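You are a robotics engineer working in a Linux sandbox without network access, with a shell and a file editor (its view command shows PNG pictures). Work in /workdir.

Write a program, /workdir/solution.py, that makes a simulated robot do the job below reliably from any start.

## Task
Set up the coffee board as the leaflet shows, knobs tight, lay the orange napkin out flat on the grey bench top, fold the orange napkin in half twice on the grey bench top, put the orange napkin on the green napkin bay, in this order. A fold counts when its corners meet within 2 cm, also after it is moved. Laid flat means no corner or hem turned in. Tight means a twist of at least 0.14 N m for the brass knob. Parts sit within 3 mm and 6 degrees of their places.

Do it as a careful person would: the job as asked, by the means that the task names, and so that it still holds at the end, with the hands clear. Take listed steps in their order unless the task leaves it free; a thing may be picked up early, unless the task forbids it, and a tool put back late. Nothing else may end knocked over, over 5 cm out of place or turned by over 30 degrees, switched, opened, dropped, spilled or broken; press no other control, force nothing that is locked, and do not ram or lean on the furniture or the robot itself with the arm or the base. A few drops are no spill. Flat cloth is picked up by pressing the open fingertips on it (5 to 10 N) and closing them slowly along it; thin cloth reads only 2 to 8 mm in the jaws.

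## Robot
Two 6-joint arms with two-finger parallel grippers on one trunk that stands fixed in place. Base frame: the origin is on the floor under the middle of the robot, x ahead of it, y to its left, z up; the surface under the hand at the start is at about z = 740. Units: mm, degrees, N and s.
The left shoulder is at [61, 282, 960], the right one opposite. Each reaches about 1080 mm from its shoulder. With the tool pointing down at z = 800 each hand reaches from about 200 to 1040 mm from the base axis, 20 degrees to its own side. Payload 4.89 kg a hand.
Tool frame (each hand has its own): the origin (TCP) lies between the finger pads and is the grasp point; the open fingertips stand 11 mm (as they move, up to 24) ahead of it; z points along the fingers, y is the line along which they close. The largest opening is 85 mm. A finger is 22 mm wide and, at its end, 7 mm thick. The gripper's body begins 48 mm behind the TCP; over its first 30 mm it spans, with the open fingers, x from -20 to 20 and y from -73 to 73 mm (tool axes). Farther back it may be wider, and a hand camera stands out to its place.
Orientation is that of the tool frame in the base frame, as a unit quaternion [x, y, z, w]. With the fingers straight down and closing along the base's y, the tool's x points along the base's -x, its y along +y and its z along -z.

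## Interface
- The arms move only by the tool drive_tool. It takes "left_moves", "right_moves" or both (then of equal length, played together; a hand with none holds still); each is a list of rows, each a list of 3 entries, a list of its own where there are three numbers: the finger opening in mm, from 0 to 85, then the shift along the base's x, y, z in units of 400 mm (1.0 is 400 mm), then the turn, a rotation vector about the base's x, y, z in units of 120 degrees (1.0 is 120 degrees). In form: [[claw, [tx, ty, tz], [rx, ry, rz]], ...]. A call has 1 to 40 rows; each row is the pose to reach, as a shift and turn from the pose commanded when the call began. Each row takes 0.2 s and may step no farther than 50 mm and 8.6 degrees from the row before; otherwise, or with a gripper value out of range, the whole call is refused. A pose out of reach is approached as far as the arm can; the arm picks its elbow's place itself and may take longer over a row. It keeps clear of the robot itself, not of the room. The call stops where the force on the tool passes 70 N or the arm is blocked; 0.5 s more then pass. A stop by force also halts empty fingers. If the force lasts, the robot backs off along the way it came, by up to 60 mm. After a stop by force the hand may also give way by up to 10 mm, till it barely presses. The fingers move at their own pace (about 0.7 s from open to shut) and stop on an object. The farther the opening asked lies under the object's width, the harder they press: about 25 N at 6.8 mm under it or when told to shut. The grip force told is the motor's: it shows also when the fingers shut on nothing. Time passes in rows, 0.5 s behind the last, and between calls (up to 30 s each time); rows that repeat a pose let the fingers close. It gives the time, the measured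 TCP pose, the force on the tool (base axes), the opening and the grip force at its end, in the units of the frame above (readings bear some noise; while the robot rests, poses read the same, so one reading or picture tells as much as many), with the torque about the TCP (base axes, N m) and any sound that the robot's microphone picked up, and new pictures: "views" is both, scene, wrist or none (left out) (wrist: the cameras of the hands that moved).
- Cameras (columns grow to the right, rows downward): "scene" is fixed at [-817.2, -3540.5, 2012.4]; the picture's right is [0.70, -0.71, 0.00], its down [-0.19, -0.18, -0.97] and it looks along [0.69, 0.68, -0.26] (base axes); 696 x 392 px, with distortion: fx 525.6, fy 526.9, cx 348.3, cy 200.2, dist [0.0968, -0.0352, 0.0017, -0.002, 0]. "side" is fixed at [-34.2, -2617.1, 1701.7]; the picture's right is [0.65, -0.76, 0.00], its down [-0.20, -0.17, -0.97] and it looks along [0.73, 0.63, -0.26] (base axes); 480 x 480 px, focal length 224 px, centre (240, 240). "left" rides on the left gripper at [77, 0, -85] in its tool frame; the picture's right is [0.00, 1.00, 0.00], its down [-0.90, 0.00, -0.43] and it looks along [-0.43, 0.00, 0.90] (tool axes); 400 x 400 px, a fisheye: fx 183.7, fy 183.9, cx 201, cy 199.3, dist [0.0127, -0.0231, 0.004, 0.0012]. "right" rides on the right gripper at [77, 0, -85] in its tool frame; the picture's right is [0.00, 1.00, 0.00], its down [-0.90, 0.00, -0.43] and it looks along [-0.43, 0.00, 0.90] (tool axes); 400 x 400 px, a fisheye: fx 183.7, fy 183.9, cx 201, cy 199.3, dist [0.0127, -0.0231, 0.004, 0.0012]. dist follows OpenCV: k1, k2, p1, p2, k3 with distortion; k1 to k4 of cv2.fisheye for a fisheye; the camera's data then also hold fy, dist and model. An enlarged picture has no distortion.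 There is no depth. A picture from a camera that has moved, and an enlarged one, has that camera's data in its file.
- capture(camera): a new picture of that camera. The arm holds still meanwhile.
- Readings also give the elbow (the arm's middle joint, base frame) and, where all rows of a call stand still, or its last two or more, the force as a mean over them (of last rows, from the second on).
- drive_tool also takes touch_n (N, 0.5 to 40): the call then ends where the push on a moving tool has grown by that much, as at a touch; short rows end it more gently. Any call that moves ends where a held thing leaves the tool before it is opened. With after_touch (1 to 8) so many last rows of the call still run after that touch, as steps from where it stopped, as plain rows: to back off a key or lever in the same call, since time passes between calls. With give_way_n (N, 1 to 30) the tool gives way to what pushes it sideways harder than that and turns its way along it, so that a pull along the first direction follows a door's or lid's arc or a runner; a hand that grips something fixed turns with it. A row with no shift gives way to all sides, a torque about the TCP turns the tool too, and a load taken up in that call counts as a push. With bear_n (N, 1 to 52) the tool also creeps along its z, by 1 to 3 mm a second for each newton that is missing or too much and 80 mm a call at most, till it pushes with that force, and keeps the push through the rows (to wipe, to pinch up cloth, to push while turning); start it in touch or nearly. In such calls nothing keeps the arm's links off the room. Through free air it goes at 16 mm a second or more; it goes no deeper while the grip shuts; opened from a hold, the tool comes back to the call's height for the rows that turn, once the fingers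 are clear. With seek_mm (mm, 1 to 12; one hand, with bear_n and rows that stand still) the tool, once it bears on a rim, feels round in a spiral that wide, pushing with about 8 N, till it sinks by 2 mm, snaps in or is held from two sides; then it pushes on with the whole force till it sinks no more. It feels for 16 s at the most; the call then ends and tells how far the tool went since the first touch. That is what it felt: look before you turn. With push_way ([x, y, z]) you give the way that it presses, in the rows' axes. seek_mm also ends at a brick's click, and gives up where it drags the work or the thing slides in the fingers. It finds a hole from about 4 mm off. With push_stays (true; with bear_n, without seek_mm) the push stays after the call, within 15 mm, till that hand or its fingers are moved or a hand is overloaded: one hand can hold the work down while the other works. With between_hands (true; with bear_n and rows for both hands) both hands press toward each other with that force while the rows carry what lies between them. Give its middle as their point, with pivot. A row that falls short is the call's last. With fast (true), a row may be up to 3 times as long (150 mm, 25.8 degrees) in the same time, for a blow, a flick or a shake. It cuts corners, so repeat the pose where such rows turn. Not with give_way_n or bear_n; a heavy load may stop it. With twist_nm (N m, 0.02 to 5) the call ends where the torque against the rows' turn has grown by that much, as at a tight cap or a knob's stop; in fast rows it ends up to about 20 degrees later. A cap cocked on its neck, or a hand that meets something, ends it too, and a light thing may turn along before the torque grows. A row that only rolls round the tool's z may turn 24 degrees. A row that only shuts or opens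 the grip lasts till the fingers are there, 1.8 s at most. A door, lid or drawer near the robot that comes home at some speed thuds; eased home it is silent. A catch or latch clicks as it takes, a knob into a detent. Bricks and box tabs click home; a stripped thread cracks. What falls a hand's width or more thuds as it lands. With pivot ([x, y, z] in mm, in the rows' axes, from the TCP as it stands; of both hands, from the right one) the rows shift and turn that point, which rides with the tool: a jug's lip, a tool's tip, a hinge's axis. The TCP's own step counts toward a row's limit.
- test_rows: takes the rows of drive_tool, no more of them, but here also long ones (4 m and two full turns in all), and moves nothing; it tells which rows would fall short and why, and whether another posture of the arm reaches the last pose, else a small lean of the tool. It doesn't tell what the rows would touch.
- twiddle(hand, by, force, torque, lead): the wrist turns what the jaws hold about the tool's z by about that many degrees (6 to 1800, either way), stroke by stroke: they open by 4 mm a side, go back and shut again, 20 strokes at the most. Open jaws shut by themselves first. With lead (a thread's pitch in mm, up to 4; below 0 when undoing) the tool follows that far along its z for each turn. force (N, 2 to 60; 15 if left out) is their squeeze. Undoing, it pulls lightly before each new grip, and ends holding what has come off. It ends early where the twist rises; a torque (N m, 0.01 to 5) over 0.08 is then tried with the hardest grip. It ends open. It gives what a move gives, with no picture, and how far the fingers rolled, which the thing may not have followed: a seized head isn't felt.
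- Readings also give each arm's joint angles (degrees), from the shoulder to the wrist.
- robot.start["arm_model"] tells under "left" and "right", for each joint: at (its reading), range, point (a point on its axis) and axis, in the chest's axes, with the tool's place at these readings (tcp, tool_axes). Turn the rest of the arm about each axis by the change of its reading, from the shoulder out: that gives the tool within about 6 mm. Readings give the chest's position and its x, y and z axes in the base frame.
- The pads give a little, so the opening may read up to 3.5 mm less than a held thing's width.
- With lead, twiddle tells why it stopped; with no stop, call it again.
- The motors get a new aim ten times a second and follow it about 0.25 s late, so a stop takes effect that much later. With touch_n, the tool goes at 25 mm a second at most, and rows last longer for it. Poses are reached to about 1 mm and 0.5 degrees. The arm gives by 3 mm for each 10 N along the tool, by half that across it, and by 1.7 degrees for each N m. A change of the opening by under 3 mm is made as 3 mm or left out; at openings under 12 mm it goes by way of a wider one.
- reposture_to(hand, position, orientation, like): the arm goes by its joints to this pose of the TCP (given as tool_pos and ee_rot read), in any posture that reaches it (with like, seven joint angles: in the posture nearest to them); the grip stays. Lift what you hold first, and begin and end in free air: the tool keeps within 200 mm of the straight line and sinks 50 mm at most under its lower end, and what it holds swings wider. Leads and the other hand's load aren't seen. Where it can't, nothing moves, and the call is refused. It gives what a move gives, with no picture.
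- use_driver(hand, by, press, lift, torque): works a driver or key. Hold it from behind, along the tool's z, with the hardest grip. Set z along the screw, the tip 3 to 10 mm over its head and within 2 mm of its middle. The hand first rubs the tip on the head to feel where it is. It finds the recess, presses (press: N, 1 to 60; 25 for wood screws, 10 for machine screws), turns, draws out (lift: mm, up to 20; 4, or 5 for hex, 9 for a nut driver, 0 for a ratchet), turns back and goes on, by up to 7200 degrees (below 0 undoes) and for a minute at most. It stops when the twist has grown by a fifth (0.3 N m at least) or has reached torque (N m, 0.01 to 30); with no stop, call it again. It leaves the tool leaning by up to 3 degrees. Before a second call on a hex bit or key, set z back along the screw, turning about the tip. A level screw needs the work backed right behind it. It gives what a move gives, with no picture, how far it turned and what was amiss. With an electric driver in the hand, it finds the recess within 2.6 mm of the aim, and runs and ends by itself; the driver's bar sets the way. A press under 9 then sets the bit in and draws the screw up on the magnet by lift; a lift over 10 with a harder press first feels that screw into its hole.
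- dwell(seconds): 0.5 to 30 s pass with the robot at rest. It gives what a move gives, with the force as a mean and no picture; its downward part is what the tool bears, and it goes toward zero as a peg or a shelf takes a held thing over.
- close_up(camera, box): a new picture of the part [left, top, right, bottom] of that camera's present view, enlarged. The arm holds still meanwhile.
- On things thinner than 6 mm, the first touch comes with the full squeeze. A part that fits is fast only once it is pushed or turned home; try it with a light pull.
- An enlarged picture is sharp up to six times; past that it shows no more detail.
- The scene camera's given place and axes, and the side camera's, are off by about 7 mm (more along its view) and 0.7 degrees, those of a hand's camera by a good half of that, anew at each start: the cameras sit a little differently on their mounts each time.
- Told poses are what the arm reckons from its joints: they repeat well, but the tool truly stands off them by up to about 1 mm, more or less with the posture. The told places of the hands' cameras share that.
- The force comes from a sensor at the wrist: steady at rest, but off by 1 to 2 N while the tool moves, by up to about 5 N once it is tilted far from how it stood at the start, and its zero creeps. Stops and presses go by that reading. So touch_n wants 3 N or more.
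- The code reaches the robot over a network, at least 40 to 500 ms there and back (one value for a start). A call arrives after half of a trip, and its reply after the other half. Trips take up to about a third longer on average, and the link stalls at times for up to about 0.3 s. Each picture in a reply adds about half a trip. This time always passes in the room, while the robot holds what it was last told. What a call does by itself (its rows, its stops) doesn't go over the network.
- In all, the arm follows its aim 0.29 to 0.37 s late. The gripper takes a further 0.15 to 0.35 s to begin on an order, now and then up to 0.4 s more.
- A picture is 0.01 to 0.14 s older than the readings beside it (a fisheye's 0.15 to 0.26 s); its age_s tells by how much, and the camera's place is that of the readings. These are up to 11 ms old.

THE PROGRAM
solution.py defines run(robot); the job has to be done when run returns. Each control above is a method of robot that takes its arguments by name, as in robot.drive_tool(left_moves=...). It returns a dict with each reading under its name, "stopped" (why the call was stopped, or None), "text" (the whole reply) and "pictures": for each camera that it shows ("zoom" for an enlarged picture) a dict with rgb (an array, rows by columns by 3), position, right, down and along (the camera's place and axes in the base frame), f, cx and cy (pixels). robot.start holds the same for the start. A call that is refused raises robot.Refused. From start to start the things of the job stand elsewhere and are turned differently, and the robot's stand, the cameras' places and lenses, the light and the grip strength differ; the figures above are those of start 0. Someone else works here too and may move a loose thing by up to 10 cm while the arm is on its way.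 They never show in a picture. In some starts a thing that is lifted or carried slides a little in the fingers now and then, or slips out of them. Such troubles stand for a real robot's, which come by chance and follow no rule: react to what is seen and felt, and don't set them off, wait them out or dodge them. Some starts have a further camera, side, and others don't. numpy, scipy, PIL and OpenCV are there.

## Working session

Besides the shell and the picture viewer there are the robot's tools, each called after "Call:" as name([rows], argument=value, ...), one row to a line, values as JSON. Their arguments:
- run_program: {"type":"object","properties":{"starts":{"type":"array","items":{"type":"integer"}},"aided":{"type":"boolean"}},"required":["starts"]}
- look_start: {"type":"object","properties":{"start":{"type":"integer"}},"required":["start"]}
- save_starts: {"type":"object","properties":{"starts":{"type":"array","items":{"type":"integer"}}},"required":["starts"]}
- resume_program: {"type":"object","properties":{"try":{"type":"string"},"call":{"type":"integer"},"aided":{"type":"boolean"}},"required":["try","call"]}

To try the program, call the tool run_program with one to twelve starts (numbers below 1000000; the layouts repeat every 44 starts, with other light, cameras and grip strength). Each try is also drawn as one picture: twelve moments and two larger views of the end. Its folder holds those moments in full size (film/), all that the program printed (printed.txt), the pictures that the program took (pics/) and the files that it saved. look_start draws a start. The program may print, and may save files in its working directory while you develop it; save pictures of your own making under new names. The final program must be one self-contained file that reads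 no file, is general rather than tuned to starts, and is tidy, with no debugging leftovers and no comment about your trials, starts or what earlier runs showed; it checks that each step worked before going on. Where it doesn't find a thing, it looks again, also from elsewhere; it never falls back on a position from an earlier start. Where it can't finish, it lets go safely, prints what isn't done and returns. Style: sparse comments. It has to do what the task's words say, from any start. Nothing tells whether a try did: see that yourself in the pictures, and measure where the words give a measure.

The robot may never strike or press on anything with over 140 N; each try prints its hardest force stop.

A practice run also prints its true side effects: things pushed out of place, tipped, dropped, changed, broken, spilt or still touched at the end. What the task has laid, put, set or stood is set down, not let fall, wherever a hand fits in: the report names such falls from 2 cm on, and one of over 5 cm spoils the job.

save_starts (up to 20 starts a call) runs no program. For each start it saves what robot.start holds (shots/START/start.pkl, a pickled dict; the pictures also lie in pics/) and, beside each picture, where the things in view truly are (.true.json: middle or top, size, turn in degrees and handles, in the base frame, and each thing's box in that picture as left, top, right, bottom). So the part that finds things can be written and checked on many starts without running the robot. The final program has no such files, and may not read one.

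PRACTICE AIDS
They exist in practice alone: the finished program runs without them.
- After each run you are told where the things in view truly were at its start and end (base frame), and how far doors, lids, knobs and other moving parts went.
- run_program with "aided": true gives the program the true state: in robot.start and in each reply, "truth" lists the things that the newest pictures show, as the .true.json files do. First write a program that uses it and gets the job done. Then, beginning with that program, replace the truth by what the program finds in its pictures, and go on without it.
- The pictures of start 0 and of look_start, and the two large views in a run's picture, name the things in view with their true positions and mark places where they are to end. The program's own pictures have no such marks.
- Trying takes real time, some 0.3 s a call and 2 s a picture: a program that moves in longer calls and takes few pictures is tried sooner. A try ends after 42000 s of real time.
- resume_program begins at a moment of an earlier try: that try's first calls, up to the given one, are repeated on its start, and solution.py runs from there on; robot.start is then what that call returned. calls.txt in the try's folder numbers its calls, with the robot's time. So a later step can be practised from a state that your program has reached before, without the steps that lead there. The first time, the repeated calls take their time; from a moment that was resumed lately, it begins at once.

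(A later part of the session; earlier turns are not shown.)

```bash
cd /workdir && cat src/c_fit.py src/d_things.py src/e_scene.py
```

```text
# ---------------------------------------------------------------- edge models

class Place:
    """Where a thing stands: the middle of its underside, and its orientation."""

    def __init__(self, pos, rot=0.0):
        self.pos, self.rot = np.array(pos, float), rot if isinstance(rot, Rot) else spin(rot)

    @property
    def yaw(self):
        return heading(self.rot.apply([1, 0, 0]))

    @property
    def lean(self):
        return np.degrees(np.arccos(np.clip(self.rot.apply(UP)[2], -1, 1)))

    def world(self, points):
        return np.asarray(points, float) @ self.rot.as_matrix().T + self.pos

    def local(self, points):
        return (np.asarray(points, float) - self.pos) @ self.rot.as_matrix()

    def __mul__(self, inner):
        return Place(self.world(inner.pos), self.rot * inner.rot)

    def inverse(self):
        return Place(self.local(np.zeros(3)), self.rot.inv())


def faced(points, along, *faces):
    """Edge points with their direction, seen wherever one of the adjoining faces is."""
    pairs = np.stack([points, points + 0.5 * unit(along)], 1)
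    return lambda eye: pairs[np.any([(unit(eye - points) * face).sum(-1) > 0.08 for face in faces], 0)]


def rim(radius, z, centre=(0, 0), wall=0):
    """A level circle; with wall, only where the outer (1) or inner (-1) wall above it shows."""
    angles = np.linspace(0, 360, int(np.clip(2.2 * radius, 12, 48)), endpoint=False)
    return faced(at(centre, z) + radius * way(angles), way(angles + 90), wall * way(angles) if wall else UP)


def bar(a, b, *faces):
    a, b = np.array(a, float), np.array(b, float)
    count = int(np.clip(norm(b - a) / 3, 5, 24))
    return faced(a + np.outer((np.arange(count) + 0.7) / (count + 0.4), b - a), b - a, *(faces or [UP]))


def oblong(half, z, centre=(0, 0), foot=None):
    """A level rectangle; with foot, also the block's edges down to that height."""
    corners = [at(np.multiply(half, signs) + centre, z) for signs in ((1, -1), (1, 1), (-1, 1), (-1, -1))]
    edges = []
    for k, corner in enumerate(corners):
        after = corners[(k + 1) % 4]
        edges.append(bar(corner, after))
        if foot is not None:
            edges.append(bar(corner, at(corner, foot), way(90 * k), way(90 * k - 90)))
        if foot == 0:
            edges.append(bar(at(corner, 0), at(after, 0), way(90 * k)))
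    return edges


def flank(r0, z0, r1, z1):
    """The two outlines of a cone or cylinder."""
    def seen(eye):
        cosine = (r0 + (r1 - r0) / (z1 - z0) * (eye[2] - z0)) / norm(eye[:2])
        if abs(cosine) > 0.9:
            return np.zeros((0, 2, 3))
        sides = [way(heading(eye) + sign * np.degrees(np.arccos(cosine))) for sign in (1, -1)]
        return np.concatenate([bar(r0 * s + z0 * UP, r1 * s + z1 * UP, unit(eye))(eye) for s in sides])
    return seen


def tube(a, b, radius):
    def seen(eye):
        side = radius * unit(np.cross(np.subtract(b, a), eye - a))
        return np.concatenate([bar(a + s, b + s, unit(eye - a))(eye) for s in (side, -side)])
    return seen


def outline(model, place, view):
    eye = place.local(view.eye)
    return np.concatenate([edge(eye) for edge in model])


def edge_profiles(view, pairs, reach):
    """Edge strength across each projected model edge, from reach (mm) before it to reach after it."""
    pixels = view.project(pairs)
    along = unit(pixels[:, 1] - pixels[:, 0])
    across, pixels = along[:, ::-1] * [1, -1], pixels[:, 0]
    scale = view.focal[0] / np.median(norm(pairs[:, 0] - view.eye))
    half = int(np.ceil(max(reach * scale, 1.5))) + 4
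    steps = np.arange(-half, half + 1.0)
    line = pixels[:, None] + steps[:, None] * across[:, None]
    colours = np.mean([view.sample(line + k * along[:, None]) for k in (-2, -1, 0, 1, 2)], 0)
    slope = norm(ndimage.gaussian_filter1d(colours, 1.0, axis=1, order=1))
    strength = slope / (norm(colours).mean(1, keepdims=True) + 60)
    return pixels, across, steps[3:-3], strength[:, 3:-3], scale


def match(view, pairs, reach):
    """For each model edge point the picture's nearest strong edge, and a weight."""
    pixels, across, steps, strength, scale = edge_profiles(view, pairs, reach)
    before, here, after = strength[:, :-2], strength[:, 1:-1], strength[:, 2:]
    merit = np.sqrt(here) * (here >= before) * (here > after) * np.exp(-0.8 * (steps[1:-1] / steps[-1]) ** 2)
    pick = np.arange(len(pairs)), merit.argmax(1)
    offset = steps[1:-1][pick[1]] + ((after - before) / np.maximum(2 * (2 * here - before - after), 1e-9))[pick]
    weight = np.clip(here[pick] / 0.02 - 0.3, 0, 1) * (merit[pick] > 0) * view.shows(pairs[:, 0])
    offset = np.where(weight > 0, offset, 0)
    return pixels + offset[:, None] * across, across, weight, np.abs(offset) < max(1.0, 0.4 * scale)


def support(model, place, view):
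    """The share of the model's edges that the picture bears out."""
    pairs = place.world(outline(model, place, view))
    _, _, weight, near = match(view, pairs, 0.6)
    seen = view.shows(pairs[:, 0])
    return float((weight * near).sum() / max(seen.sum(), 0.5 * len(seen)))


def fit(model, place, views, slack, reaches=(3, 1.5, 0.8, 0.5), axes=None, mount=False):
    """Pulls the model onto the edges in the views; slack is the doubt in x, y, z and the turns about them."""
    axes = axes or Place(place.pos)
    hand = views[0].hand
    slack = np.r_[slack, [3, 3, 3, 0.5, 0.5, 0.5] if mount else np.zeros(6)]
    free, change = np.flatnonzero(slack), np.zeros(12)

    def moved(change):
        for view in views if mount else ():
            view.mounted(change[6:])
        return axes * Place(change[:3], Rot.from_rotvec(change[3:6], degrees=True)) * axes.inverse() * place

    def misses(change):
        trial = moved(change)
        return np.concatenate([((view.project(trial.world(pairs[:, 0])) - found[0]) * found[1]).sum(1)
                               for view, pairs, found in zip(views, edges, matches)])

    change[6:] = hand.mount
    for reach in reaches:
        trial = moved(change)
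        edges = [outline(model, trial, view) for view in views]
        matches = [match(view, trial.world(pairs), reach) for view, pairs in zip(views, edges)]
        sure = np.concatenate([found[2] for found in matches])
        width = np.concatenate([np.full(len(pairs), max(0.5, 0.3 * reach * view.focal[0] / norm(trial.pos - view.eye)))
                                for view, pairs in zip(views, edges)])
        start = misses(change)
        slopes = np.column_stack([(misses(change + 0.01 * np.eye(12)[k]) - start) / 0.01 for k in free])
        step = np.zeros(len(free))
        for _ in range(6):
            weight = sure / (1 + ((start + slopes @ step) / width) ** 2) / (4 * width ** 2)
            step = -np.linalg.solve(slopes.T @ (slopes * weight[:, None]) + np.diag(slack[free] ** -2.0),
                                    slopes.T @ (weight * start) + change[free] / slack[free] ** 2)
        change[free] += step
    if mount:
        hand.mount = change[6:]
    return moved(change)


# ---------------------------------------------------------------- the things

class Kind:
    """A kind of thing: its edges, coloured spots, solids (x, y, half x, half y, rounding, top) and grip."""

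    def __init__(self, name, edges, spots, solids, period=0, grip=None):
        self.name, self.edges, self.period = name, edges, period
        self.spots = {tone: np.array(points, float) for tone, points in spots.items()}
        self.solids = np.array(solids, float)
        self.width, self.depth, self.sides = grip or (None, None, None)
        self.height = self.solids[:, 5].max()
        self.radius = (norm(np.abs(self.solids[:, :2]) + self.solids[:, 2:4]) + self.solids[:, 4]).max()
        self.points = np.concatenate([edge(400 * (way(a) + UP))[::3, 0] for edge in edges for a in (40, 160, 280)])
        half = self.solids[0, 2:4]
        self.discs = (dots(np.linspace(-1, 1, 3) * (half[0] - half[1]), (0,), 0), half[1] * 2 ** 0.5) if half.any() \
            else ([(0, 0, 0)], self.radius)
        corners = way(np.arange(22.5, 360, 45))[:, :2]
        self.shell = np.array([at(solid[:2] + np.sign(c) * solid[2:4] + 1.08 * solid[4] * c, z)
                               for solid in self.solids for c in corners for z in (0, solid[5])])

    def hull(self, place, margin=0.0):
        """The modelled edges in the world, spread sideways by a margin."""
        return (place.world(self.points)[:, None] + ring(np.zeros(3), margin, 4 if margin else 1)).reshape(-1, 3)


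def pot(name, outer, height, foot, spots, depth):
    edges = [rim(outer, height), rim(outer - 3, height), flank(foot, 2, outer, height - 2), rim(foot, 0, wall=1)]
    return Kind(name, edges, spots, [(0, 0, 0, 0, outer, height)], grip=(2 * outer, depth, None))


def page(s, t):
    """A point of the leaning leaflet, from its lower right corner."""
    return np.array([s, t * np.sin(np.radians(30)), 0.8 + t * np.cos(np.radians(30))])


SOCKETS = [(35, 48), (150, 48)]
WELLS = {"mug": (92.5, 48, 30), "sugar pot": (32, -58, 24), "milk pot": (96, -58, 22), "glass": (158, -58, 19)}
BAY = np.array([-98.0, 0.0, 8.0])

BOARD = Kind("board",
             [*oblong((195, 100), 16), bar((-9, -88, 16), (-9, 88, 16)),
              *[rim(r, 16, (x, y)) for x, y, r in WELLS.values()],
              *[edge for socket in SOCKETS for edge in oblong((10.4, 10.4), 27, socket)]],
             {"green": dots((-165, -98, -30), (-65, 65), 8), "wood": dots((5, 65, 125, 185), (-90, -10, 90), 16)},
             [(93, 0, 102, 100, 0, 16), (-191, 0, 4, 100, 0, 16), (-98, 95, 90, 5, 0, 16), (-98, -95, 90, 5, 0, 16),
              *[(x, y, 10.4, 10.4, 0, 27) for x, y in SOCKETS]], 360)
LEAFLET = Kind("leaflet",
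               [*[bar(page(-151.7, t), page(-17.2, t)) for t in (0, 10.7, 80)],
                *[bar(page(s, 12), page(s, 78)) for s in (0, -17.2, -88.4, -151.7)]],
               {"green": [page(s, t) for s in (-140, -100) for t in (23, 68)] + [page(-268, 54)],
                "pale": [page(s, t) for s in (-7, -162, -310) for t in (25, 75)]},
               [(-210, 110 + t / 2, 210, 110 - t / 2, 0, (t + 18) * 1.74) for t in range(0, 150, 15)], 360)
HOLDER = Kind("post holder", oblong((50, 25), 24, foot=0),
              {"wood": dots((-43, 0, 43), (-18, 18), 24), "plain": dots((-66, 66), (0,), 24) + [(0, 38, 24), (0, -38, 0)]},
              [(0, 0, 50, 25, 0, 24)], 180, (50, 6, (0,)))
STUD = [flank(2.9, 121, 2.9, 128), rim(2, 130)]
POST = Kind("post", [*oblong((7, 7), 110, foot=0), flank(2.9, 113, 2.9, 127), rim(2, 130)],
            {"dark": [(0, 0, z) for z in (30, 45, 60, 75, 90, 105)], "brass": [(0, 0, z) for z in (114, 120, 126)]},
            [(0, 0, 7, 7, 0, 110), (0, 0, 0, 0, 3, 130)], 90, (14, 78, (0, 90)))
BRIDGE = Kind("bridge", [*oblong((70, 34), 10), rim(23.2, 10), rim(3.8, 10, (57.5, 0)), rim(3.8, 10, (-57.5, 0))],
              {"brown": dots((-62, -35, 35, 62), (-24, 24), 10), "plain": dots((-8, 8), (0,), 5)},
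              [(0, 0, 70, 34, 0, 10)], 180, (68, 1.5, (0,)))
KNOB = Kind("knob", [rim(10.6, 15.5), rim(10.8, 0, wall=1), flank(10.8, 1, 10.8, 13)],
            {"brass": ring(12 * UP, 5, 6), "plain": ring(8 * UP, 20, 6)}, [(0, 0, 0, 0, 11, 17)], 0, (21.5, 3, None))
HANDLE = [np.array(p, float) for p in ((0, -31, 51), (0, -42, 50), (0, -45.7, 44), (0, -45.7, 23))]
MUG = Kind("mug", [rim(29, 60), rim(26, 60), flank(29, 2, 29, 58), rim(29, 0, wall=1),
                   tube(*HANDLE[:2], 2.8), tube(*HANDLE[2:], 2.8)],
           {"red": np.r_[ring(60 * UP, 27.5, 8), dots((0,), (-34, -37, -40, -43, -45), 50)], "plain": ring(60 * UP, 12, 4)},
           [(0, 0, 0, 0, 29, 60), (0, -38, 0, 9, 3, 52)], 360, (58, 38, (35, 45, 60, 90, 120, 135, 145)))
DRIPPER = Kind("dripper", [rim(37, 62), rim(34, 62), flank(24.5, 34, 35.4, 60), rim(29, 11.5, wall=1)],
               {"pale": np.r_[ring(62 * UP, 35.5, 8), ring(62 * UP, 20, 4)]}, [(0, 0, 0, 0, 37, 62)], 0, (73.5, 48, None))
FILTER = Kind("filter", [rim(38, 44.8), rim(27.4, 44.8), rim(38, 42, wall=1)],
              {"black": ring(45 * UP, 33, 8), "brass": ring(45 * UP, 17, 6)}, [(0, 0, 0, 0, 38, 45)], 0, (76, 36, None))
LID = Kind("lid", [rim(23.9, 10.2), rim(23.9, 6.6, wall=1), flank(7, 12, 7, 22)],
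           {"brown": np.r_[ring(10 * UP, 17, 8), [(0, 0, 15)]], "plain": ring(8 * UP, 34, 6)},
           [(0, 0, 0, 0, 24, 11), (0, 0, 0, 0, 7, 24)], 0, (14, 13, None))
SUGAR = pot("sugar pot", 23, 40, 23, {"dim": ring(40 * UP, 12, 6), "plain": ring(40 * UP, 21.5, 8)}, 14)
MILK = pot("milk pot", 21, 55, 21, {"black": ring(55 * UP, 14, 8), "plain": ring(55 * UP, 19.5, 8)}, 28)
GLASS = pot("glass", 21, 62, 18, {"blue": np.r_[ring(62 * UP, 19.5, 8), ring(45 * UP, 9, 4)]}, 36)
COUNTS = {BOARD: 1, LEAFLET: 1, HOLDER: 1, BRIDGE: 1, FILTER: 1, MUG: 1, GLASS: 1, DRIPPER: 1, LID: 1, MILK: 1, SUGAR: 1,
          KNOB: 2, POST: 2}


class Chart:
    """One picture laid out on the bench's level, for sweeping a model over it."""

    def __init__(self, view, grid):
        self.view, self.grid = view, grid
        points = grid.points(BENCH)
        self.seen = view.shows(points).astype(np.float32)
        self.tones = view.tones(points)
        slopes = [ndimage.gaussian_filter(self.tones * [1, 0.8, 0.8], (0.8, 0.8, 0), order=order)
                  for order in ((1, 0, 0), (0, 1, 0))]
        across = [np.minimum(norm(slopes[0] * c + slopes[1] * s) / 0.1, 1.5) for c, s, _ in way(np.arange(4) * 45.0)]
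        self.layers = {k: cv2.dilate(np.clip(across[k] - across[k - 2], 0, 1).astype(np.float32), np.ones((3, 3)))
                       * self.seen for k in range(4)}

    def layer(self, key):
        if key not in self.layers:
            self.layers[key] = likeness(self.tones, key).astype(np.float32) * self.seen
        return self.layers[key]

    def sweep(self, keys, offsets, region):
        """The mean of the layers at the offsets, for a thing standing at each cell of the region."""
        eye, total, count = self.view.eye, 0, 0
        for key, offset in zip(keys, offsets):
            scale = (eye[2] - BENCH) / (eye[2] - offset[2])
            row, column = self.grid.cells(eye[:2] + (region.low + offset[:2] - eye[:2]) * scale)
            step = scale * region.pitch / self.grid.pitch
            matrix = np.array([[step, 0, column], [0, step, row]])
            value, seen = [cv2.warpAffine(image, matrix, region.shape[::-1], flags=cv2.WARP_INVERSE_MAP)
                           for image in (self.layer(key), self.seen)]
            total, count = total + value, count + seen
        return total / np.maximum(count, 0.7 * len(offsets))

    def search(self, kind, region, z=BENCH, yaws=None, most=4):
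        """The likeliest places of a thing of this kind, best first."""
        yaws = np.arange(0, kind.period or 1, 15.0) if yaws is None else yaws
        narrow = max(region.shape) * region.pitch < 100
        eye = self.view.eye - region.place(np.array(region.shape) / 2, 0) if narrow else np.array([0, 0.01, 1e4])
        scores = []
        for yaw in yaws:
            place = Place(z * UP, yaw)
            pairs = place.world(np.concatenate([edge(place.local(eye)) for edge in kind.edges]))
            pairs = pairs[::len(pairs) // 50 + 1]
            flat = (pairs - eye) / (eye[2] - pairs[..., 2:])
            turns = np.round(heading((flat[:, 1] - flat[:, 0]).T) / 45 + 2).astype(int) % 4
            score = 0.1 + self.sweep(turns, pairs[:, 0], region)
            for tone, points in kind.spots.items():
                score = score * (0.1 + 0.9 * self.sweep([tone] * len(points), place.world(points), region))
            scores.append(cv2.GaussianBlur(score, (3, 3), 0))
        best = np.max(scores, 0)
        peaks = np.argwhere(best >= ndimage.maximum_filter(best, int(24 / region.pitch) | 1))
        peaks = sorted(map(tuple, peaks), key=lambda cell: -best[cell])[:most]
        return [(best[cell], Place(region.place(cell, z), yaws[np.argmax([s[cell] for s in scores])])) for cell in peaks]


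def colouring(kind, place, view):
    """How well the worst of the thing's colours shows."""
    shares = []
    for tone, points in kind.spots.items():
        points = place.world(points)
        seen = view.shows(points)
        shares.append((likeness(view.tones(points), tone) * seen).sum() / max(seen.sum(), 0.5 * len(seen)))
    return min(shares)


# ---------------------------------------------------------------- what stands where

class Thing:
    """A thing in its place; seat is its place on the board once it is fitted, held its place in the hand."""

    def __init__(self, kind, place):
        self.kind, self.place, self.seat, self.held, self.gripped = kind, place, None, None, None

    def gaps(self, points):
        """Level and upright distances of points from each of the thing's solids."""
        local, solids = self.place.local(points)[..., None, :], self.kind.solids
        beyond = np.abs(local[..., :2] - solids[:, :2]) - solids[:, 2:4]
        return norm(np.maximum(beyond, 0)) + np.minimum(beyond.max(-1), 0) - solids[:, 4], local[..., 2] - solids[:, 5]

    def silhouette(self, view):
        return cv2.convexHull(np.clip(view.project(self.place.world(self.kind.shell)), -4000, 4000).astype(np.int32))


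def body(hand, pos, turn, opening):
    """Points on the underside of the hand and wrist."""
    half, end = opening / 2, tip(opening)
    finger = np.array([(11, half, end), (11, half + 7, end), (11, half + 13, end - 6), (13, half + 14, end - 38),
                       (15, half + 33, end - 47), (15, half + 32, end - 62), (14, 61 + half / 4.5, end - 85)])
    points = [finger * [x, y, 1] for x in (1, 0, -1) for y in (1, -1)]
    points += [dots((-20, 20), (-20, 0, 20), -48), dots((-56, -40, 66, 82), (-15, 0, 15), -84),
               dots((96,), (-14, 14), -105), ring(-102 * UP, 38), ring(-190 * UP, 45, 8)]
    rot = frame(*turn)
    joint, wrist = hand.posture(pos, rot)[3], pos - rot.apply(hand.length * UP)
    shell = np.r_[ring(-35 * UP, 55, 6), [-68 * UP]]
    return np.concatenate([rot.apply(np.concatenate(points)) + pos, joint + shell, (joint + wrist) / 2 + shell])


def doubt(kind, shift=2.0, turn=3.0, rise=0.0, lean=0.0):
    return [shift, shift, rise, lean, lean, turn if kind.period else 0]


def borne_out(kind, place, view, expected):
    """Whether the picture shows the thing there; colours fade in the hand's shadow, so edges do for a known one."""
    edges, colours = support(kind.edges, place, view), colouring(kind, place, view)
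    log('   check', kind.name, place.pos, round(place.yaw, 1), edges, colours)  #dev
    keep(kind.name.replace(' ', '_'), view, (place.pos, place.rot.as_quat()))  #dev
    if kind is LEAFLET:
        return edges > 0.4 and edges + colours > 0.95
    if kind is POST:
        return edges > 0.66
    return edges > 0.61 and (expected or colours > 0.3) or kind is KNOB and min(edges, colours) > 0.44


def pinpoint(hand, kind, guess, reach, expected=False, view=None):
    """The exact place of a thing that should stand near the guess, or None."""
    view = view or close_up(hand, kind.hull(guess, reach / 2 + 3))
    extent = norm(kind.points[:, :2]).max()
    pitch = max(1.0, extent / 70)
    corners = view.lift(view.project(kind.hull(guess, reach + 14)), BENCH)
    corners = np.clip(corners, guess.pos - 500, guess.pos + 500)
    chart = Chart(view, Grid(corners.min(0), corners.max(0), pitch))
    spread = np.degrees(min(reach / extent, 0.75))
    yaws = guess.yaw + np.linspace(-spread, spread, 9) if kind.period else [guess.yaw]
    _, place = chart.search(kind, Grid.around(guess.pos, reach, pitch), guess.pos[2], yaws, 1)[0]
    if kind is MUG:
        _, place = chart.search(kind, Grid.around(place.pos, 2, pitch), guess.pos[2], np.arange(0, 360, 6.0), 1)[0]
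    slack, reaches = doubt(kind, lean=1.0 * (kind is POST)), np.array([2, 1.2, 0.7, 0.5]) * pitch
    place = max((fit(kind.edges, start, [view], slack, reaches) for start in (place, Place(guess.pos, guess.yaw))),
                key=lambda place: support(kind.edges, place, view))
    return place if borne_out(kind, place, view, expected) else None


class Scene:
    AREA = Grid((400, -480), (1120, 880), 3.0)

    def __init__(self, bot):
        self.bot, self.things, self.cloth, self.fronts = bot, [], np.zeros((0, 3)), []

    @property
    def front(self):
        if not self.fronts:
            raise Trouble("the bench's front edge was not found")
        return np.median(self.fronts)

    def all(self, kind):
        return [thing for thing in self.things if thing.kind is kind]

    def one(self, kind):
        if not self.all(kind):
            raise Trouble(f"the {kind.name} was not found")
        return self.all(kind)[0]

    def move_board(self, place):
        self.one(BOARD).place = place
        for thing in self.things:
            if thing.seat is not None:
                thing.place = place * thing.seat

    def missing(self):
        return [kind for kind, count in COUNTS.items() if len(self.all(kind)) < count]

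    def room(self, spots, skip=()):
        """Level distance of bench spots from the nearest thing, the napkin and the front edge."""
        gaps = [thing.gaps(spots)[0].min(-1) for thing in self.things if thing not in skip]
        if len(self.cloth):
            gaps.append(norm(spots[..., None, :2] - self.cloth[:, :2]).min(-1) - 12)
        return np.min(gaps + [spots[..., 0] - self.front - 25], 0)

    def room_for(self, thing, spots, yaw):
        """The gap that would be left round the thing if it stood at these spots."""
        centres, radius = thing.kind.discs
        return self.room(spots[..., None, :] + spin(yaw).apply(centres), [thing]).min(-1) - radius

    def crowding(self, points, skip=()):
        """How tight it is for points that come straight down to these places; infinite if they would touch."""
        if points[:, 2].min() < BENCH + 0.8:
            return np.inf
        cost = 0.0
        for thing in self.things:
            if thing not in skip and norm(thing.place.pos - points[0]) < thing.kind.radius + 380:
                level, upright = thing.gaps(points)
                gap = np.maximum(level, 4 * upright).min()
                cost += np.inf if gap < 2.5 else np.exp(-gap / 8)
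        low = points[points[:, 2] < BENCH + 50]
        if len(low) and len(self.cloth):
            cost += 0.4 * np.exp(-norm(low[:, None, :2] - self.cloth[:, :2]).min() / 15)
        return cost

    def headroom(self, points, skip=(), margin=18):
        """By how much the points must be raised to pass over everything near them."""
        need = BENCH + 75 - points[..., 2].min()
        for thing in self.things:
            if thing not in skip:
                level, upright = thing.gaps(points)
                need = max(need, np.where(level < margin, margin - upright, -np.inf).max())
        return need

    def open_to(self, view, points, skip=()):
        """Which points the picture shows, with no known thing before or behind them."""
        hidden = np.zeros(view.rgb.shape[:2], np.uint8)
        for thing in self.things:
            if thing not in skip:
                cv2.fillConvexPoly(hidden, thing.silhouette(view), 255)
        return view.shows(points) & (view.sample(view.project(points), cv2.dilate(hidden, np.ones((5, 5)))) == 0)

    def note_cloth(self, view):
        """Brings what is known of the napkin's place up to date."""
        grid = Grid(self.AREA.low - 40, (1000, 700), 4.0)
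        points = grid.points(BENCH + 4)
        orange = self.open_to(view, points) & (likeness(view.tones(points), "orange") > 0.5)
        labels, _ = ndimage.label(ndimage.binary_opening(orange, iterations=2))
        areas = np.bincount(labels[labels > 0], minlength=1) * grid.pitch ** 2
        kept = self.cloth[~self.open_to(view, self.cloth)] if len(self.cloth) else self.cloth
        self.cloth = np.r_[kept, points[::3, ::3][(areas[labels] > 3000)[::3, ::3]]]

    def note_front(self, view):
        """Finds the bench's front edge: the first long straight edge on the way to the robot."""
        xs, ys = np.arange(380.0, 580, 2), np.arange(-200.0, 200, 8) + view.eye[1]
        best = []
        for slope in np.linspace(-0.08, 0.08, 9):
            points = np.stack(np.broadcast_arrays(xs[:, None] + slope * (ys - ys.mean()), ys, BENCH), -1)
            step = norm(ndimage.gaussian_filter1d(view.tones(points), 1.0, axis=0, order=1))
            sharp = step - ndimage.median_filter(step, (11, 1)) > 0.012
            best.append((sharp & view.shows(points)).sum(1) / np.maximum(view.shows(points).sum(1), 25))
        share = np.max(best, 0)
        lines = xs[share > 0.75]
        if len(lines):
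            self.fronts.append(lines[lines > lines.max() - 10].mean())

    def taken(self, kind, place, view):
        """Whether a likely place is merely a known thing, or a drawing on the leaflet."""
        for thing in self.things:
            if kind is LEAFLET:
                if thing.kind is BOARD and thing.place.local(place.pos)[1] < 105:
                    return True
            elif thing.kind is LEAFLET:
                if cv2.pointPolygonTest(thing.silhouette(view), view.project(place.pos).tolist(), False) > 0:
                    return True
            elif thing.gaps(place.pos)[0].min() < 5 and not (thing.kind is HOLDER and place.pos[2] > BENCH + 3):
                return True
        return False

    def scan(self, hand, kinds=COUNTS):
        """Looks for whatever is still missing in what the hand's camera sees now."""
        view = picture(hand)
        if hand.white is None:
            balance(view)
        keep('scan', view)  #dev
        chart = Chart(view, Grid(self.AREA.low - 40, (1300, 930), 2.0))
        for kind in [kind for kind in self.missing() if kind in kinds]:
            yaws = np.arange(-115, -64, 5.0) if kind in (BOARD, LEAFLET) else [0.0] if kind is POST else None
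            found = chart.search(kind, self.AREA, yaws=yaws, most=8)
            if kind is POST:
                found = [(1, holder.place * Place((x, 0, 6))) for holder in self.all(HOLDER) for x in (-28, 28)] + found
            found = [place for score, place in found if score > 0.15 and not self.taken(kind, place, view)]
            for guess in found[:COUNTS[kind] + 1 + 2 * (kind is POST)]:
                if kind in self.missing() and not self.taken(kind, guess, view) and view.shows(kind.hull(guess)).mean() > 0.6:
                    place = pinpoint(hand, kind, guess, 6 if guess.pos[2] > BENCH else 14)
                    if place is not None and not self.taken(kind, place, view):
                        self.things.append(Thing(kind, place))
        self.note_cloth(view)
        if hand.mount.any():
            self.note_front(view)
```

```bash
cd /workdir && cat src/f_moves.py src/g_board.py
```

```text
# ---------------------------------------------------------------- moving about

def within_reach(hand, pos, turn):
    pos = np.array(pos, float)
    for _ in range(80):
        if hand.posture(pos, frame(*turn))[0] > 4:
            break
        pos += 5 * unit(at(hand.base - pos, 0)) * (1 if norm((pos - hand.base)[:2]) > 600 else -1)
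    return pos


def guarded(reply):
    if reply["stopped"]:
        raise Trouble(f"a move was stopped: {reply['stopped']}")


def travel(scene, hand, goal, turn, opening=None, load=None):
    """Up, across and down to the goal, no higher than the things on the way demand; ends at rest."""
    start, goal = hand.pos, np.asarray(goal, float)
    turn = hand.unwound(start, hand.turn, goal, (list(turn) + [0.0, 0.0])[:3])
    level = 0.0
    for s in np.linspace(0, 1, int(max(norm((goal - start)[:2]) / 15, np.abs(turn - hand.turn).max() / 10)) + 2):
        pos, lean = at(start + (goal - start) * s, 900), hand.turn + (turn - hand.turn) * s
        points = body(hand, pos, lean, max(hand.width, opening or 0))
        if load is not None:
            points = np.r_[points, load.kind.hull(Place(pos, frame(*lean)) * load.held)]
        level = max(level, 900 + scene.headroom(points, [load]))
    high = [at(start, max(level, start[2])), at(goal, max(level, goal[2]))]
    guarded(hand.go((within_reach(hand, high[0], hand.turn),), (within_reach(hand, high[1], turn), turn, opening),
                    (goal,), (None,), (None,)))


def park(scene, hand):
    """Takes a hand out of the other's way."""
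    spot = np.array([430.0, 90 + hand.side * 560, 1010.0])
    if norm(hand.pos - spot) > 30:
        travel(scene, hand, spot, (0, 0), 85)


def look_over(scene, hand, spot, yaw=0.0, z=1080.0):
    """Holds the camera high over a spot, or as near to that as the arm reaches."""
    park(scene, hand.other)
    turn = (yaw, np.interp(spot[0], (600, 700), (0, 10)))
    travel(scene, hand, within_reach(hand, at(spot, z) + 60 * way(yaw), turn), turn, 85)


def calibrate(scene, hand):
    """Finds how the camera really sits on the hand, from several views of the board."""
    board = scene.one(BOARD)
    park(scene, hand.other)
    middle, views = board.place.world([93, 0, 16]), []
    for yaw, offset in ((0, (-40, 60, 290)), (75, (10, 70, 190)), (150, (-70, 30, 240)), (-75, (-30, -110, 230)),
                        (0, (20, -90, 180)), (-150, (-90, -10, 210))):
        pos = within_reach(hand, middle + offset, (yaw, 0))
        if hand.reaches(pos, (yaw, 0), 0):
            travel(scene, hand, pos, (yaw, 0), 85)
            views.append(close_up(hand, ring(middle, 125)))
            keep('cal', views[-1])  #dev
    place = fit(BOARD.edges, board.place, views, [8, 8, 0, 0, 0, 2], (9, 7, 5, 4, 3, 2, 1.2, 0.8, 0.5), mount=True)
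    log('calibrated', hand.name, hand.mount, place.pos, place.yaw, np.array([support(BOARD.edges, place, v) for v in views]))  #dev
    if np.median([support(BOARD.edges, place, view) for view in views]) < 0.7:
        hand.mount = np.zeros(6)
        return False
    board.place = place
    return True


def find_all(scene, kinds=COUNTS, near=None):
    """Looks from one place after another until none of these kinds is missing."""
    left, right = scene.bot.hands
    spots = [(left, (700, 300), 0), (right, (780, -120), 0), (left, (600, 560), 20), (right, (620, -150), -20),
             (left, (620, 80), -20), (right, (850, 0), 50), (right, (850, -300), -50), (left, (800, 620), 40),
             (left, (520, 300), 0), (left, (560, 720), 0), (right, (520, -50), 0)]
    if near is not None:
        spots = [(left if near[1] > 60 else right, near, yaw) for yaw in (0, 60)] + spots
    for hand, spot, yaw in spots:
        if not set(kinds) & set(scene.missing()):
            break
        look_over(scene, hand, spot, yaw)
        scene.scan(hand, kinds)
    log('missing', [k.name for k in scene.missing() if k in kinds])  #dev


def survey(scene):
    scene.bot.together(*[[(at(hand.pos, max(hand.pos[2], 1060)), None, 85)] for hand in scene.bot.hands])
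    find_all(scene, [BOARD, LEAFLET])
    for hand, spots in zip(scene.bot.hands, ([(580, 200), (580, 500)], [(580, -60), (800, -120)])):
        if not any(calibrate(scene, hand) for _ in range(2)):
            raise Trouble(f"the {hand.name} camera could not be checked against the board")
        for spot in spots:
            look_over(scene, hand, spot)
            scene.scan(hand, [kind for kind in COUNTS if hand.side < 0 or kind not in (HOLDER, POST, KNOB)])
    find_all(scene)


# ---------------------------------------------------------------- handling rigid parts

def clearing(kind):
    """The opening with which the fingers pass the thing."""
    return min(85.0, kind.width + 14)


def holds(hand, kind):
    return hand.claw < kind.width and abs(hand.width - kind.width + 1.0) < 3.5


def tool(hand):
    return Place(hand.pos, hand.rot)


def grip_point(kind, place, turn):
    inset = min(15.0, (kind.height - kind.depth) / 2)
    pos = place.world((kind.depth + inset) * UP) - frame(*turn).apply((tip(kind.width) - inset) * UP)
    lean = np.radians(abs(turn[1]))
    return at(pos, max(pos[2], BENCH + 1.5 + tip(kind.width) * np.cos(lean) + 11 * np.sin(lean)))


def grips(scene, hand, thing, place, tilts=(0,), spare=12):
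    """The ways in which the hand can hold the thing at this place, as (cost, side, turn)."""
    kind, ways = thing.kind, []
    for side, flip, tilt in itertools.product(kind.sides or range(0, 180, 15), (0, 180), tilts):
        turn = (wrap(place.yaw + side + flip), tilt)
        pos = grip_point(kind, place, turn)
        if hand.reaches(pos, turn, spare) and hand.reaches(pos + 70 * UP, turn, 1):
            cost = scene.crowding(body(hand, pos, turn, clearing(kind)), [thing])
            if cost < np.inf:
                ways.append((cost + abs(tilt) / 150 + (turn[0] / 600) ** 2, side + flip, turn))
    return ways


def pairing(kind, takes, puts):
    """The cheapest way to take and put with one grip, as (cost, turn to take, turn to put)."""
    pairs = [(take[0] + put[0], take[2], put[2]) for take in takes for put in puts
             if take[2][1] == put[2][1] and (not kind.period or abs(wrap(take[1] - put[1], kind.period)) < 1)]
    return min(pairs, default=(np.inf,))


def free_spots(scene, thing, hand, yaw):
    """Bare spots of the bench where the hand could stand the thing, the near and roomy first."""
    spots = Grid((scene.front + 50, -300), (900, 760), 20).points(BENCH).reshape(-1, 3)
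    room = scene.room_for(thing, spots, yaw)
    order = np.argsort(norm(spots - thing.place.pos) / 25 - np.minimum(room, 50))
    return [spots[k] for k in order if room[k] > 6 and hand.reaches(spots[k] + 100 * UP, (0, 0), 30)]


def route(scene, thing, goal):
    """The grips, hand and place for the next leg; a thing beyond one hand's reach goes by a free spot on the bench."""
    kind, hands, tilts = thing.kind, scene.bot.hands, (0, 15, -15, 30, -30, 42, -42)
    puts = {hand: grips(scene, hand, thing, goal, spare=25) for hand in hands}
    options = [(*pairing(kind, grips(scene, hand, thing, thing.place), puts[hand]), hand, goal) for hand in hands]
    for hand in hands if min(option[0] for option in options) > 1.6 else ():
        takes = grips(scene, hand, thing, thing.place, tilts)
        leaning, tried = {take[2][1] for take in sorted(takes)[:8]}, []
        if takes and kind is not KNOB:
            cost, *turns = pairing(kind, takes, grips(scene, hand, thing, goal, tilts[1:5], 25))
            options.append((cost + 1.0, *turns, hand, goal))
        for spot in free_spots(scene, thing, hand, goal.yaw) if takes else ():
            rest = Place(spot, goal.yaw)
            if len(tried) < 5 and all(norm(spot - other) > 35 for other in tried):
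                onward = min(pairing(kind, grips(scene, last, thing, rest, spare=25), puts[last])[0] for last in hands)
                if onward < np.inf:
                    cost, *turns = pairing(kind, takes, grips(scene, hand, thing, rest, leaning))
                    options.append((cost + onward + (2.5 if kind is POST else 0.6), *turns, hand, rest))
                    tried.append(spot)
    best = min(options, key=lambda option: option[0])
    if best[0] == np.inf:
        raise Lost(f"neither hand can get at the {kind.name}")
    return best[1:]


def lower(hand, goal, turn, step=5.0, touch=5.0):
    """Down to the goal, ending early at a touch; tells how much of the way is left."""
    reply = hand.go((goal, turn), step=step, touch_n=touch)
    if "left the tool" in (reply["stopped"] or ""):
        raise Trouble("the held thing slipped out")
    return hand.pos[2] - goal[2]


def refind(scene, thing):
    """Searches for a thing that is no longer where it was."""
    log('refind', thing.kind.name)  #dev
    scene.things.remove(thing)
    known = list(scene.things)
    find_all(scene, [thing.kind], thing.place.pos)
    found = [other for other in scene.all(thing.kind) if other not in known]
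    scene.things = known + [thing]
    if not found:
        raise Lost(f"the {thing.kind.name} is not to be found upright on the bench")
    thing.place = found[0].place


def take(scene, hand, thing, turn):
    """Looks at the thing from just above, grips and lifts it; False where it has to be planned anew."""
    kind = thing.kind
    pos, rise = grip_point(kind, thing.place, turn), kind.height - kind.depth + 32
    travel(scene, hand, pos + rise * UP, turn, 85)
    place = pinpoint(hand, kind, thing.place, 8, True)
    if place is None:
        refind(scene, thing)
        return False
    log(' seen', kind.name, place.pos, 'moved', place.pos - thing.place.pos, versus(scene.bot, kind.name, place))  #dev
    turned = wrap(place.yaw - thing.place.yaw) if kind.period else 0.0
    moved, thing.place = norm(place.pos - thing.place.pos), place
    if moved > 4 or abs(turned) > 8:
        return False
    turn = (turn[0] + turned, turn[1])
    pos = grip_point(kind, place, turn)
    guarded(hand.go((pos + (rise - 22) * UP, turn, clearing(kind)), (None,), (None,)))
    if lower(hand, pos, turn) < 2.5:
        hand.grip(max(kind.width - 8, 0))
    log(' gripped', kind.name, hand.width, hand.pos - pos, hand.force, scene.bot.now[hand.name + '_grasp_force'])  #dev
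    if not holds(hand, kind):
        withdraw(hand, kind)
        return False
    thing.held = tool(hand).inverse() * place
    thing.held.pos[1] = 0
    thing.gripped = thing.held
    guarded(hand.go((hand.pos + 28 * UP,), step=10))
    return True


def withdraw(hand, kind):
    hand.grip(clearing(kind))
    guarded(hand.go((hand.pos + (kind.height - kind.depth + 32) * UP,), (None, None, 85), (None,), (None,), step=20))


def check_hold(hand, thing):
    """Measures how the thing sits in the fingers now, for it may have slid down in them."""
    kind, first, last = thing.kind, tool(hand) * thing.gripped, tool(hand) * thing.held
    if not holds(hand, kind):
        raise Trouble(f"the {kind.name} slipped out")
    view = close_up(hand, np.r_[kind.hull(last, 6), kind.hull(last) - 12 * UP])
    starts = [Place(first.pos - by * UP, first.rot) for by in range(0, 16, 3)] + [last]
    places = [fit(kind.edges, start, [view], [1, 0.5, 1.2, 1.2, 1.5, 3 * (kind is MUG)], (2, 1.2, 0.7, 0.5), tool(hand))
              for start in starts]
    thing.place = max(places, key=lambda place: support(kind.edges, place, view) - norm(place.pos - last.pos) / 150)
    keep('held_' + kind.name.replace(' ', '_'), view, (thing.place.pos, thing.place.rot.as_quat()))  #dev
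    log(' held', kind.name, hand.width, 'change', thing.place.pos - first.pos, (thing.place.rot * first.rot.inv()).as_rotvec(degrees=True), support(kind.edges, thing.place, view), versus(hand.bot, kind.name, thing.place))  #dev
    thing.held = tool(hand).inverse() * thing.place


def aim(thing, goal, yaw):
    """The tool pose, near this yaw, that brings the held thing level onto the goal."""
    axis = thing.held.rot.apply(UP)
    tilt = np.degrees(np.arctan2(-axis[0], -axis[2]))
    if thing.kind.period:
        yaw += wrap(goal.yaw - Place(np.zeros(3), frame(yaw, tilt) * thing.held.rot).yaw, thing.kind.period)
    return goal.pos - frame(yaw, tilt).apply(thing.held.pos), (yaw, tilt)


def hover(scene, hand, thing, goal, yaw, height):
    pos, turn = aim(thing, goal, yaw)
    travel(scene, hand, pos + height * UP, turn, load=thing)
    check_hold(hand, thing)


def descend(hand, thing, goal, entry):
    """Lets the held thing down until it bears; tells how far above the goal it then stands."""
    pos, turn = aim(thing, goal, hand.turn[0])
    hand.go((at(pos, hand.pos[2]), turn))
    if lower(hand, pos + (entry + 5) * UP, turn) < 2:
        for _ in range(3):
            if entry and norm((hand.pos - pos)[:2]) > 0.35:
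                hand.shift(at(pos - hand.pos, 0), 2)
        lower(hand, pos - 5 * UP, turn, 1.5, 4)
    if hand.pos[2] - pos[2] > 2:
        check_hold(hand, thing)
    thing.place = tool(hand) * thing.held
    log(' down', thing.kind.name, thing.place.pos - goal.pos, hand.force, bool(hand.bot.now['stopped']))  #dev
    return thing.place.pos[2] - goal.pos[2]


def set_down(scene, hand, thing, rest, yaw):
    """Stands the held thing on a bare spot of the bench."""
    for _ in range(4):
        hover(scene, hand, thing, rest, yaw, 40)
        scene.note_cloth(picture(hand))
        if scene.room_for(thing, rest.pos, rest.yaw) > 0:
            if descend(hand, thing, rest, 0) < 3:
                thing.place = Place(at(thing.place.pos, BENCH), thing.place.yaw)
                return withdraw(hand, thing.kind)
            scene.cloth = np.r_[scene.cloth, [rest.pos]]
        rest, yaw = next_spot(scene, hand, thing), hand.turn[0]
    raise Lost(f"there is no bare spot for the {thing.kind.name}")


def next_spot(scene, hand, thing):
    for spot in free_spots(scene, thing, hand, thing.place.yaw):
        rest = Place(spot, thing.place.yaw)
        pos, turn = aim(thing, rest, hand.turn[0])
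        if hand.reaches(pos, turn) and scene.crowding(body(hand, pos, turn, clearing(thing.kind)), [thing]) < 1:
            return rest
    raise Lost(f"there is no bare spot for the {thing.kind.name}")


def check_board(scene, hand):
    """Where the board lies as seen from the hand's present pose."""
    board = scene.one(BOARD)
    view = close_up(hand, board.place.world(dots((-15, 200), (-105, 105), 16)))
    place = fit(BOARD.edges, board.place, [view], doubt(BOARD, 2, 1, 1, 0.2), (5, 3, 2, 1.2, 0.8, 0.5))
    keep('board', view, (place.pos, place.rot.as_quat()))  #dev
    log(' board', place.pos - board.place.pos, place.yaw - board.place.yaw, place.lean, support(BOARD.edges, place, view))  #dev
    if support(BOARD.edges, place, view) < 0.35:
        return None
    place = Place(at(place.pos, BENCH), place.yaw)
    if norm(place.pos - board.place.pos) > 1.5:
        scene.move_board(place)
    return place


def offset_of(hand, edges, place):
    """How far a part that is to take another stands off its place on the board."""
    points = place.world(np.concatenate([edge(place.local(hand.pos)) for edge in edges])[:, 0])
    view = close_up(hand, points[:, None] + ring(np.zeros(3), 12, 4))
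    starts = [Place(place.pos + shift, place.rot) for shift in (np.zeros(3), *ring(np.zeros(3), 1.8, 6))]
    found = max((fit(edges, start, [view], [1.5, 1.5, 0, 0, 0, 0], (1.5, 1, 0.7, 0.5)) for start in starts),
                key=lambda found: support(edges, found, view) - norm(found.pos - place.pos) / 40)
    keep('guide', view, (found.pos, found.rot.as_quat()))  #dev
    log(' guide', found.pos - place.pos, support(edges, found, view))  #dev
    return (found.pos - place.pos) * (support(edges, found, view) > 0.5)


def insert(scene, hand, thing, seat, yaw, entry, guide):
    """Carries the held thing over its seat and works it home; tells whether it went in."""
    for nudge in ((0, 0, 0), (0, 0, 0), (1, 1, 0), (-1, -1, 0)):
        hover(scene, hand, thing, scene.one(BOARD).place * seat, yaw, entry + 32)
        board, yaw = check_board(scene, hand), hand.turn[0]
        if board is None:
            return False
        goal = board * Place(seat.pos + nudge, seat.rot)
        if guide is not None:
            goal.pos += offset_of(hand, STUD if guide.kind is POST else guide.kind.edges, board * guide.seat)
        left = descend(hand, thing, goal, entry)
        if left < max(2, min(entry - 3, 12)):
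            return True
        if thing.kind is KNOB:
            # It may have caught the thread, and would then pull the post out.
            guarded(hand.go((None, (yaw + 60, hand.turn[1]))))
        else:
            reply = hand.shift([0, 0, 0], 2, bear_n=9, seek_mm=3.5, push_way=[0, 0, -1])
            check_hold(hand, thing)
            log(' seek', thing.place.pos[2] - goal.pos[2], reply['stopped'], hand.force)  #dev
            if thing.place.pos[2] - goal.pos[2] < max(2, min(entry - 3, 12)):
                return True
    return False


def screw_down(hand):
    """Turns a knob that sits on its stud until it is tight."""
    for _ in range(7):
        reply = hand.bot.call("twiddle", hand=hand.name, by=1800, force=20, torque=0.2, lead=1.0)
        hand.claw, hand.turn[0] = hand.width, heading(hand.rot.apply([-1, 0, 0]))
        log(' twiddle', reply['stopped'], reply.get('fingers rolled'), hand.pos, reply.get('sound'))  #dev
        said = reply["stopped"] or ""
        twist = re.search(r"about (\d+\.\d+) N m", said)
        if "torque asked for" in said or twist and float(twist[1]) > 0.165:
            return
        if "nothing" in said:
            raise Trouble("the knob came off its stud")
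    print("Not confirmed: one knob did not reach the full twist.")


def sits_right(scene, hand, thing, goal):
    """Looks at a part that has been let go, if need be from two more sides."""
    kind = thing.kind
    thing.place = goal
    for swing in (0, 70, -140):
        if swing:
            turn = (hand.turn[0] + swing, 0)
            travel(scene, hand, within_reach(hand, goal.pos + (kind.height + 70) * UP, turn), turn, 85)
        place = pinpoint(hand, kind, goal, 5, True)
        if place is not None:
            log(' after', kind.name, place.pos - goal.pos, wrap(place.yaw - goal.yaw, kind.period or 1), versus(scene.bot, kind.name, goal))  #dev
            thing.place = place
            if norm(place.pos - goal.pos) < 2.6 and abs(wrap(place.yaw - goal.yaw, kind.period or 1)) < 5:
                return True
    return False


def install(scene, thing, seat, entry, guide=None, final=None):
    """Brings one part to its seat on the board; entry is how deep it goes in, guide the part that takes it."""
    kind = thing.kind
    for _ in range(10):
        goal = scene.one(BOARD).place * seat
        taking, putting, hand, rest = route(scene, thing, goal)
        log('route', kind.name, hand.name, np.array(taking), np.array(putting), 'relay' if rest is not goal else '', rest.pos)  #dev
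        try:
            park(scene, hand.other)
            if not take(scene, hand, thing, taking):
                continue
            if rest is not goal:
                set_down(scene, hand, thing, rest, putting[0])
            elif not insert(scene, hand, thing, seat, putting[0], entry, guide):
                set_down(scene, hand, thing, next_spot(scene, hand, thing), hand.turn[0])
                recheck_board(scene, hand)
            else:
                if kind is KNOB:
                    screw_down(hand)
                withdraw(hand, kind)
                board = check_board(scene, hand) or scene.one(BOARD).place
                if sits_right(scene, hand, thing, board * (final or seat)) or kind is KNOB:
                    thing.seat = final or seat
                    return
        except Trouble as trouble:
            log(' trouble', trouble, hand.width, hand.pos, [x for x in true(scene.bot, {v: k for k, v in _NM.items()}[kind.name])])  #dev
            make_safe(scene, hand, thing)
    raise Lost(f"the {kind.name} could not be put in its place")


def make_safe(scene, hand, thing):
    """After a mishap: stands down what the hand still holds, and gets the hand clear."""
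    hand.turn[0] = heading(hand.rot.apply([0, 1, 0])) - 90
    if thing.held is not None and holds(hand, thing.kind):
        thing.place = tool(hand) * thing.held
        set_down(scene, hand, thing, next_spot(scene, hand, thing), hand.turn[0])
    else:
        if hand.claw < thing.kind.width:
            thing.place = Place(at(hand.pos, thing.place.pos[2]), thing.place.yaw)
        withdraw(hand, thing.kind)


def recheck_board(scene, hand):
    """Finds the board anew, and moves its parts along with it."""
    board = scene.one(BOARD)
    look_over(scene, hand, board.place.pos - [60, 0, 0])
    chart = Chart(picture(hand), Grid.around(board.place.pos, 380, 2.0))
    _, guess = chart.search(BOARD, Grid.around(board.place.pos, 120, 3.0), yaws=board.place.yaw + np.arange(-12, 13, 3.0))[0]
    scene.move_board(pinpoint(hand, BOARD, guess, 10, True) or board.place)


def set_up_board(scene):
    """The leaflet's steps: posts, mug, bridge, knobs, dripper, filter, the three pots, the lid."""
    def seat(xy, z):
        return Place(at(xy, z))

    posts = sorted(scene.all(POST), key=lambda post: -post.place.pos[1])
    for post, socket in zip(posts, SOCKETS):
        install(scene, post, seat(socket, 8), 19)
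    install(scene, scene.one(MUG), seat(WELLS["mug"], 8), 8)
    install(scene, scene.one(BRIDGE), seat(WELLS["mug"], 118), 20)
    for knob, post, socket in zip(scene.all(KNOB), posts, SOCKETS):
        install(scene, knob, seat(socket, 134.4), 4, post, seat(socket, 128))
    install(scene, scene.one(DRIPPER), seat(WELLS["mug"], 116.5), 12, scene.one(BRIDGE))
    install(scene, scene.one(FILTER), seat(WELLS["mug"], 136), 42)
    for kind in (SUGAR, MILK, GLASS):
        install(scene, scene.one(kind), seat(WELLS[kind.name], 8), 8)
    install(scene, scene.one(LID), seat(WELLS["sugar pot"], 41.7), 7, scene.one(SUGAR))
```

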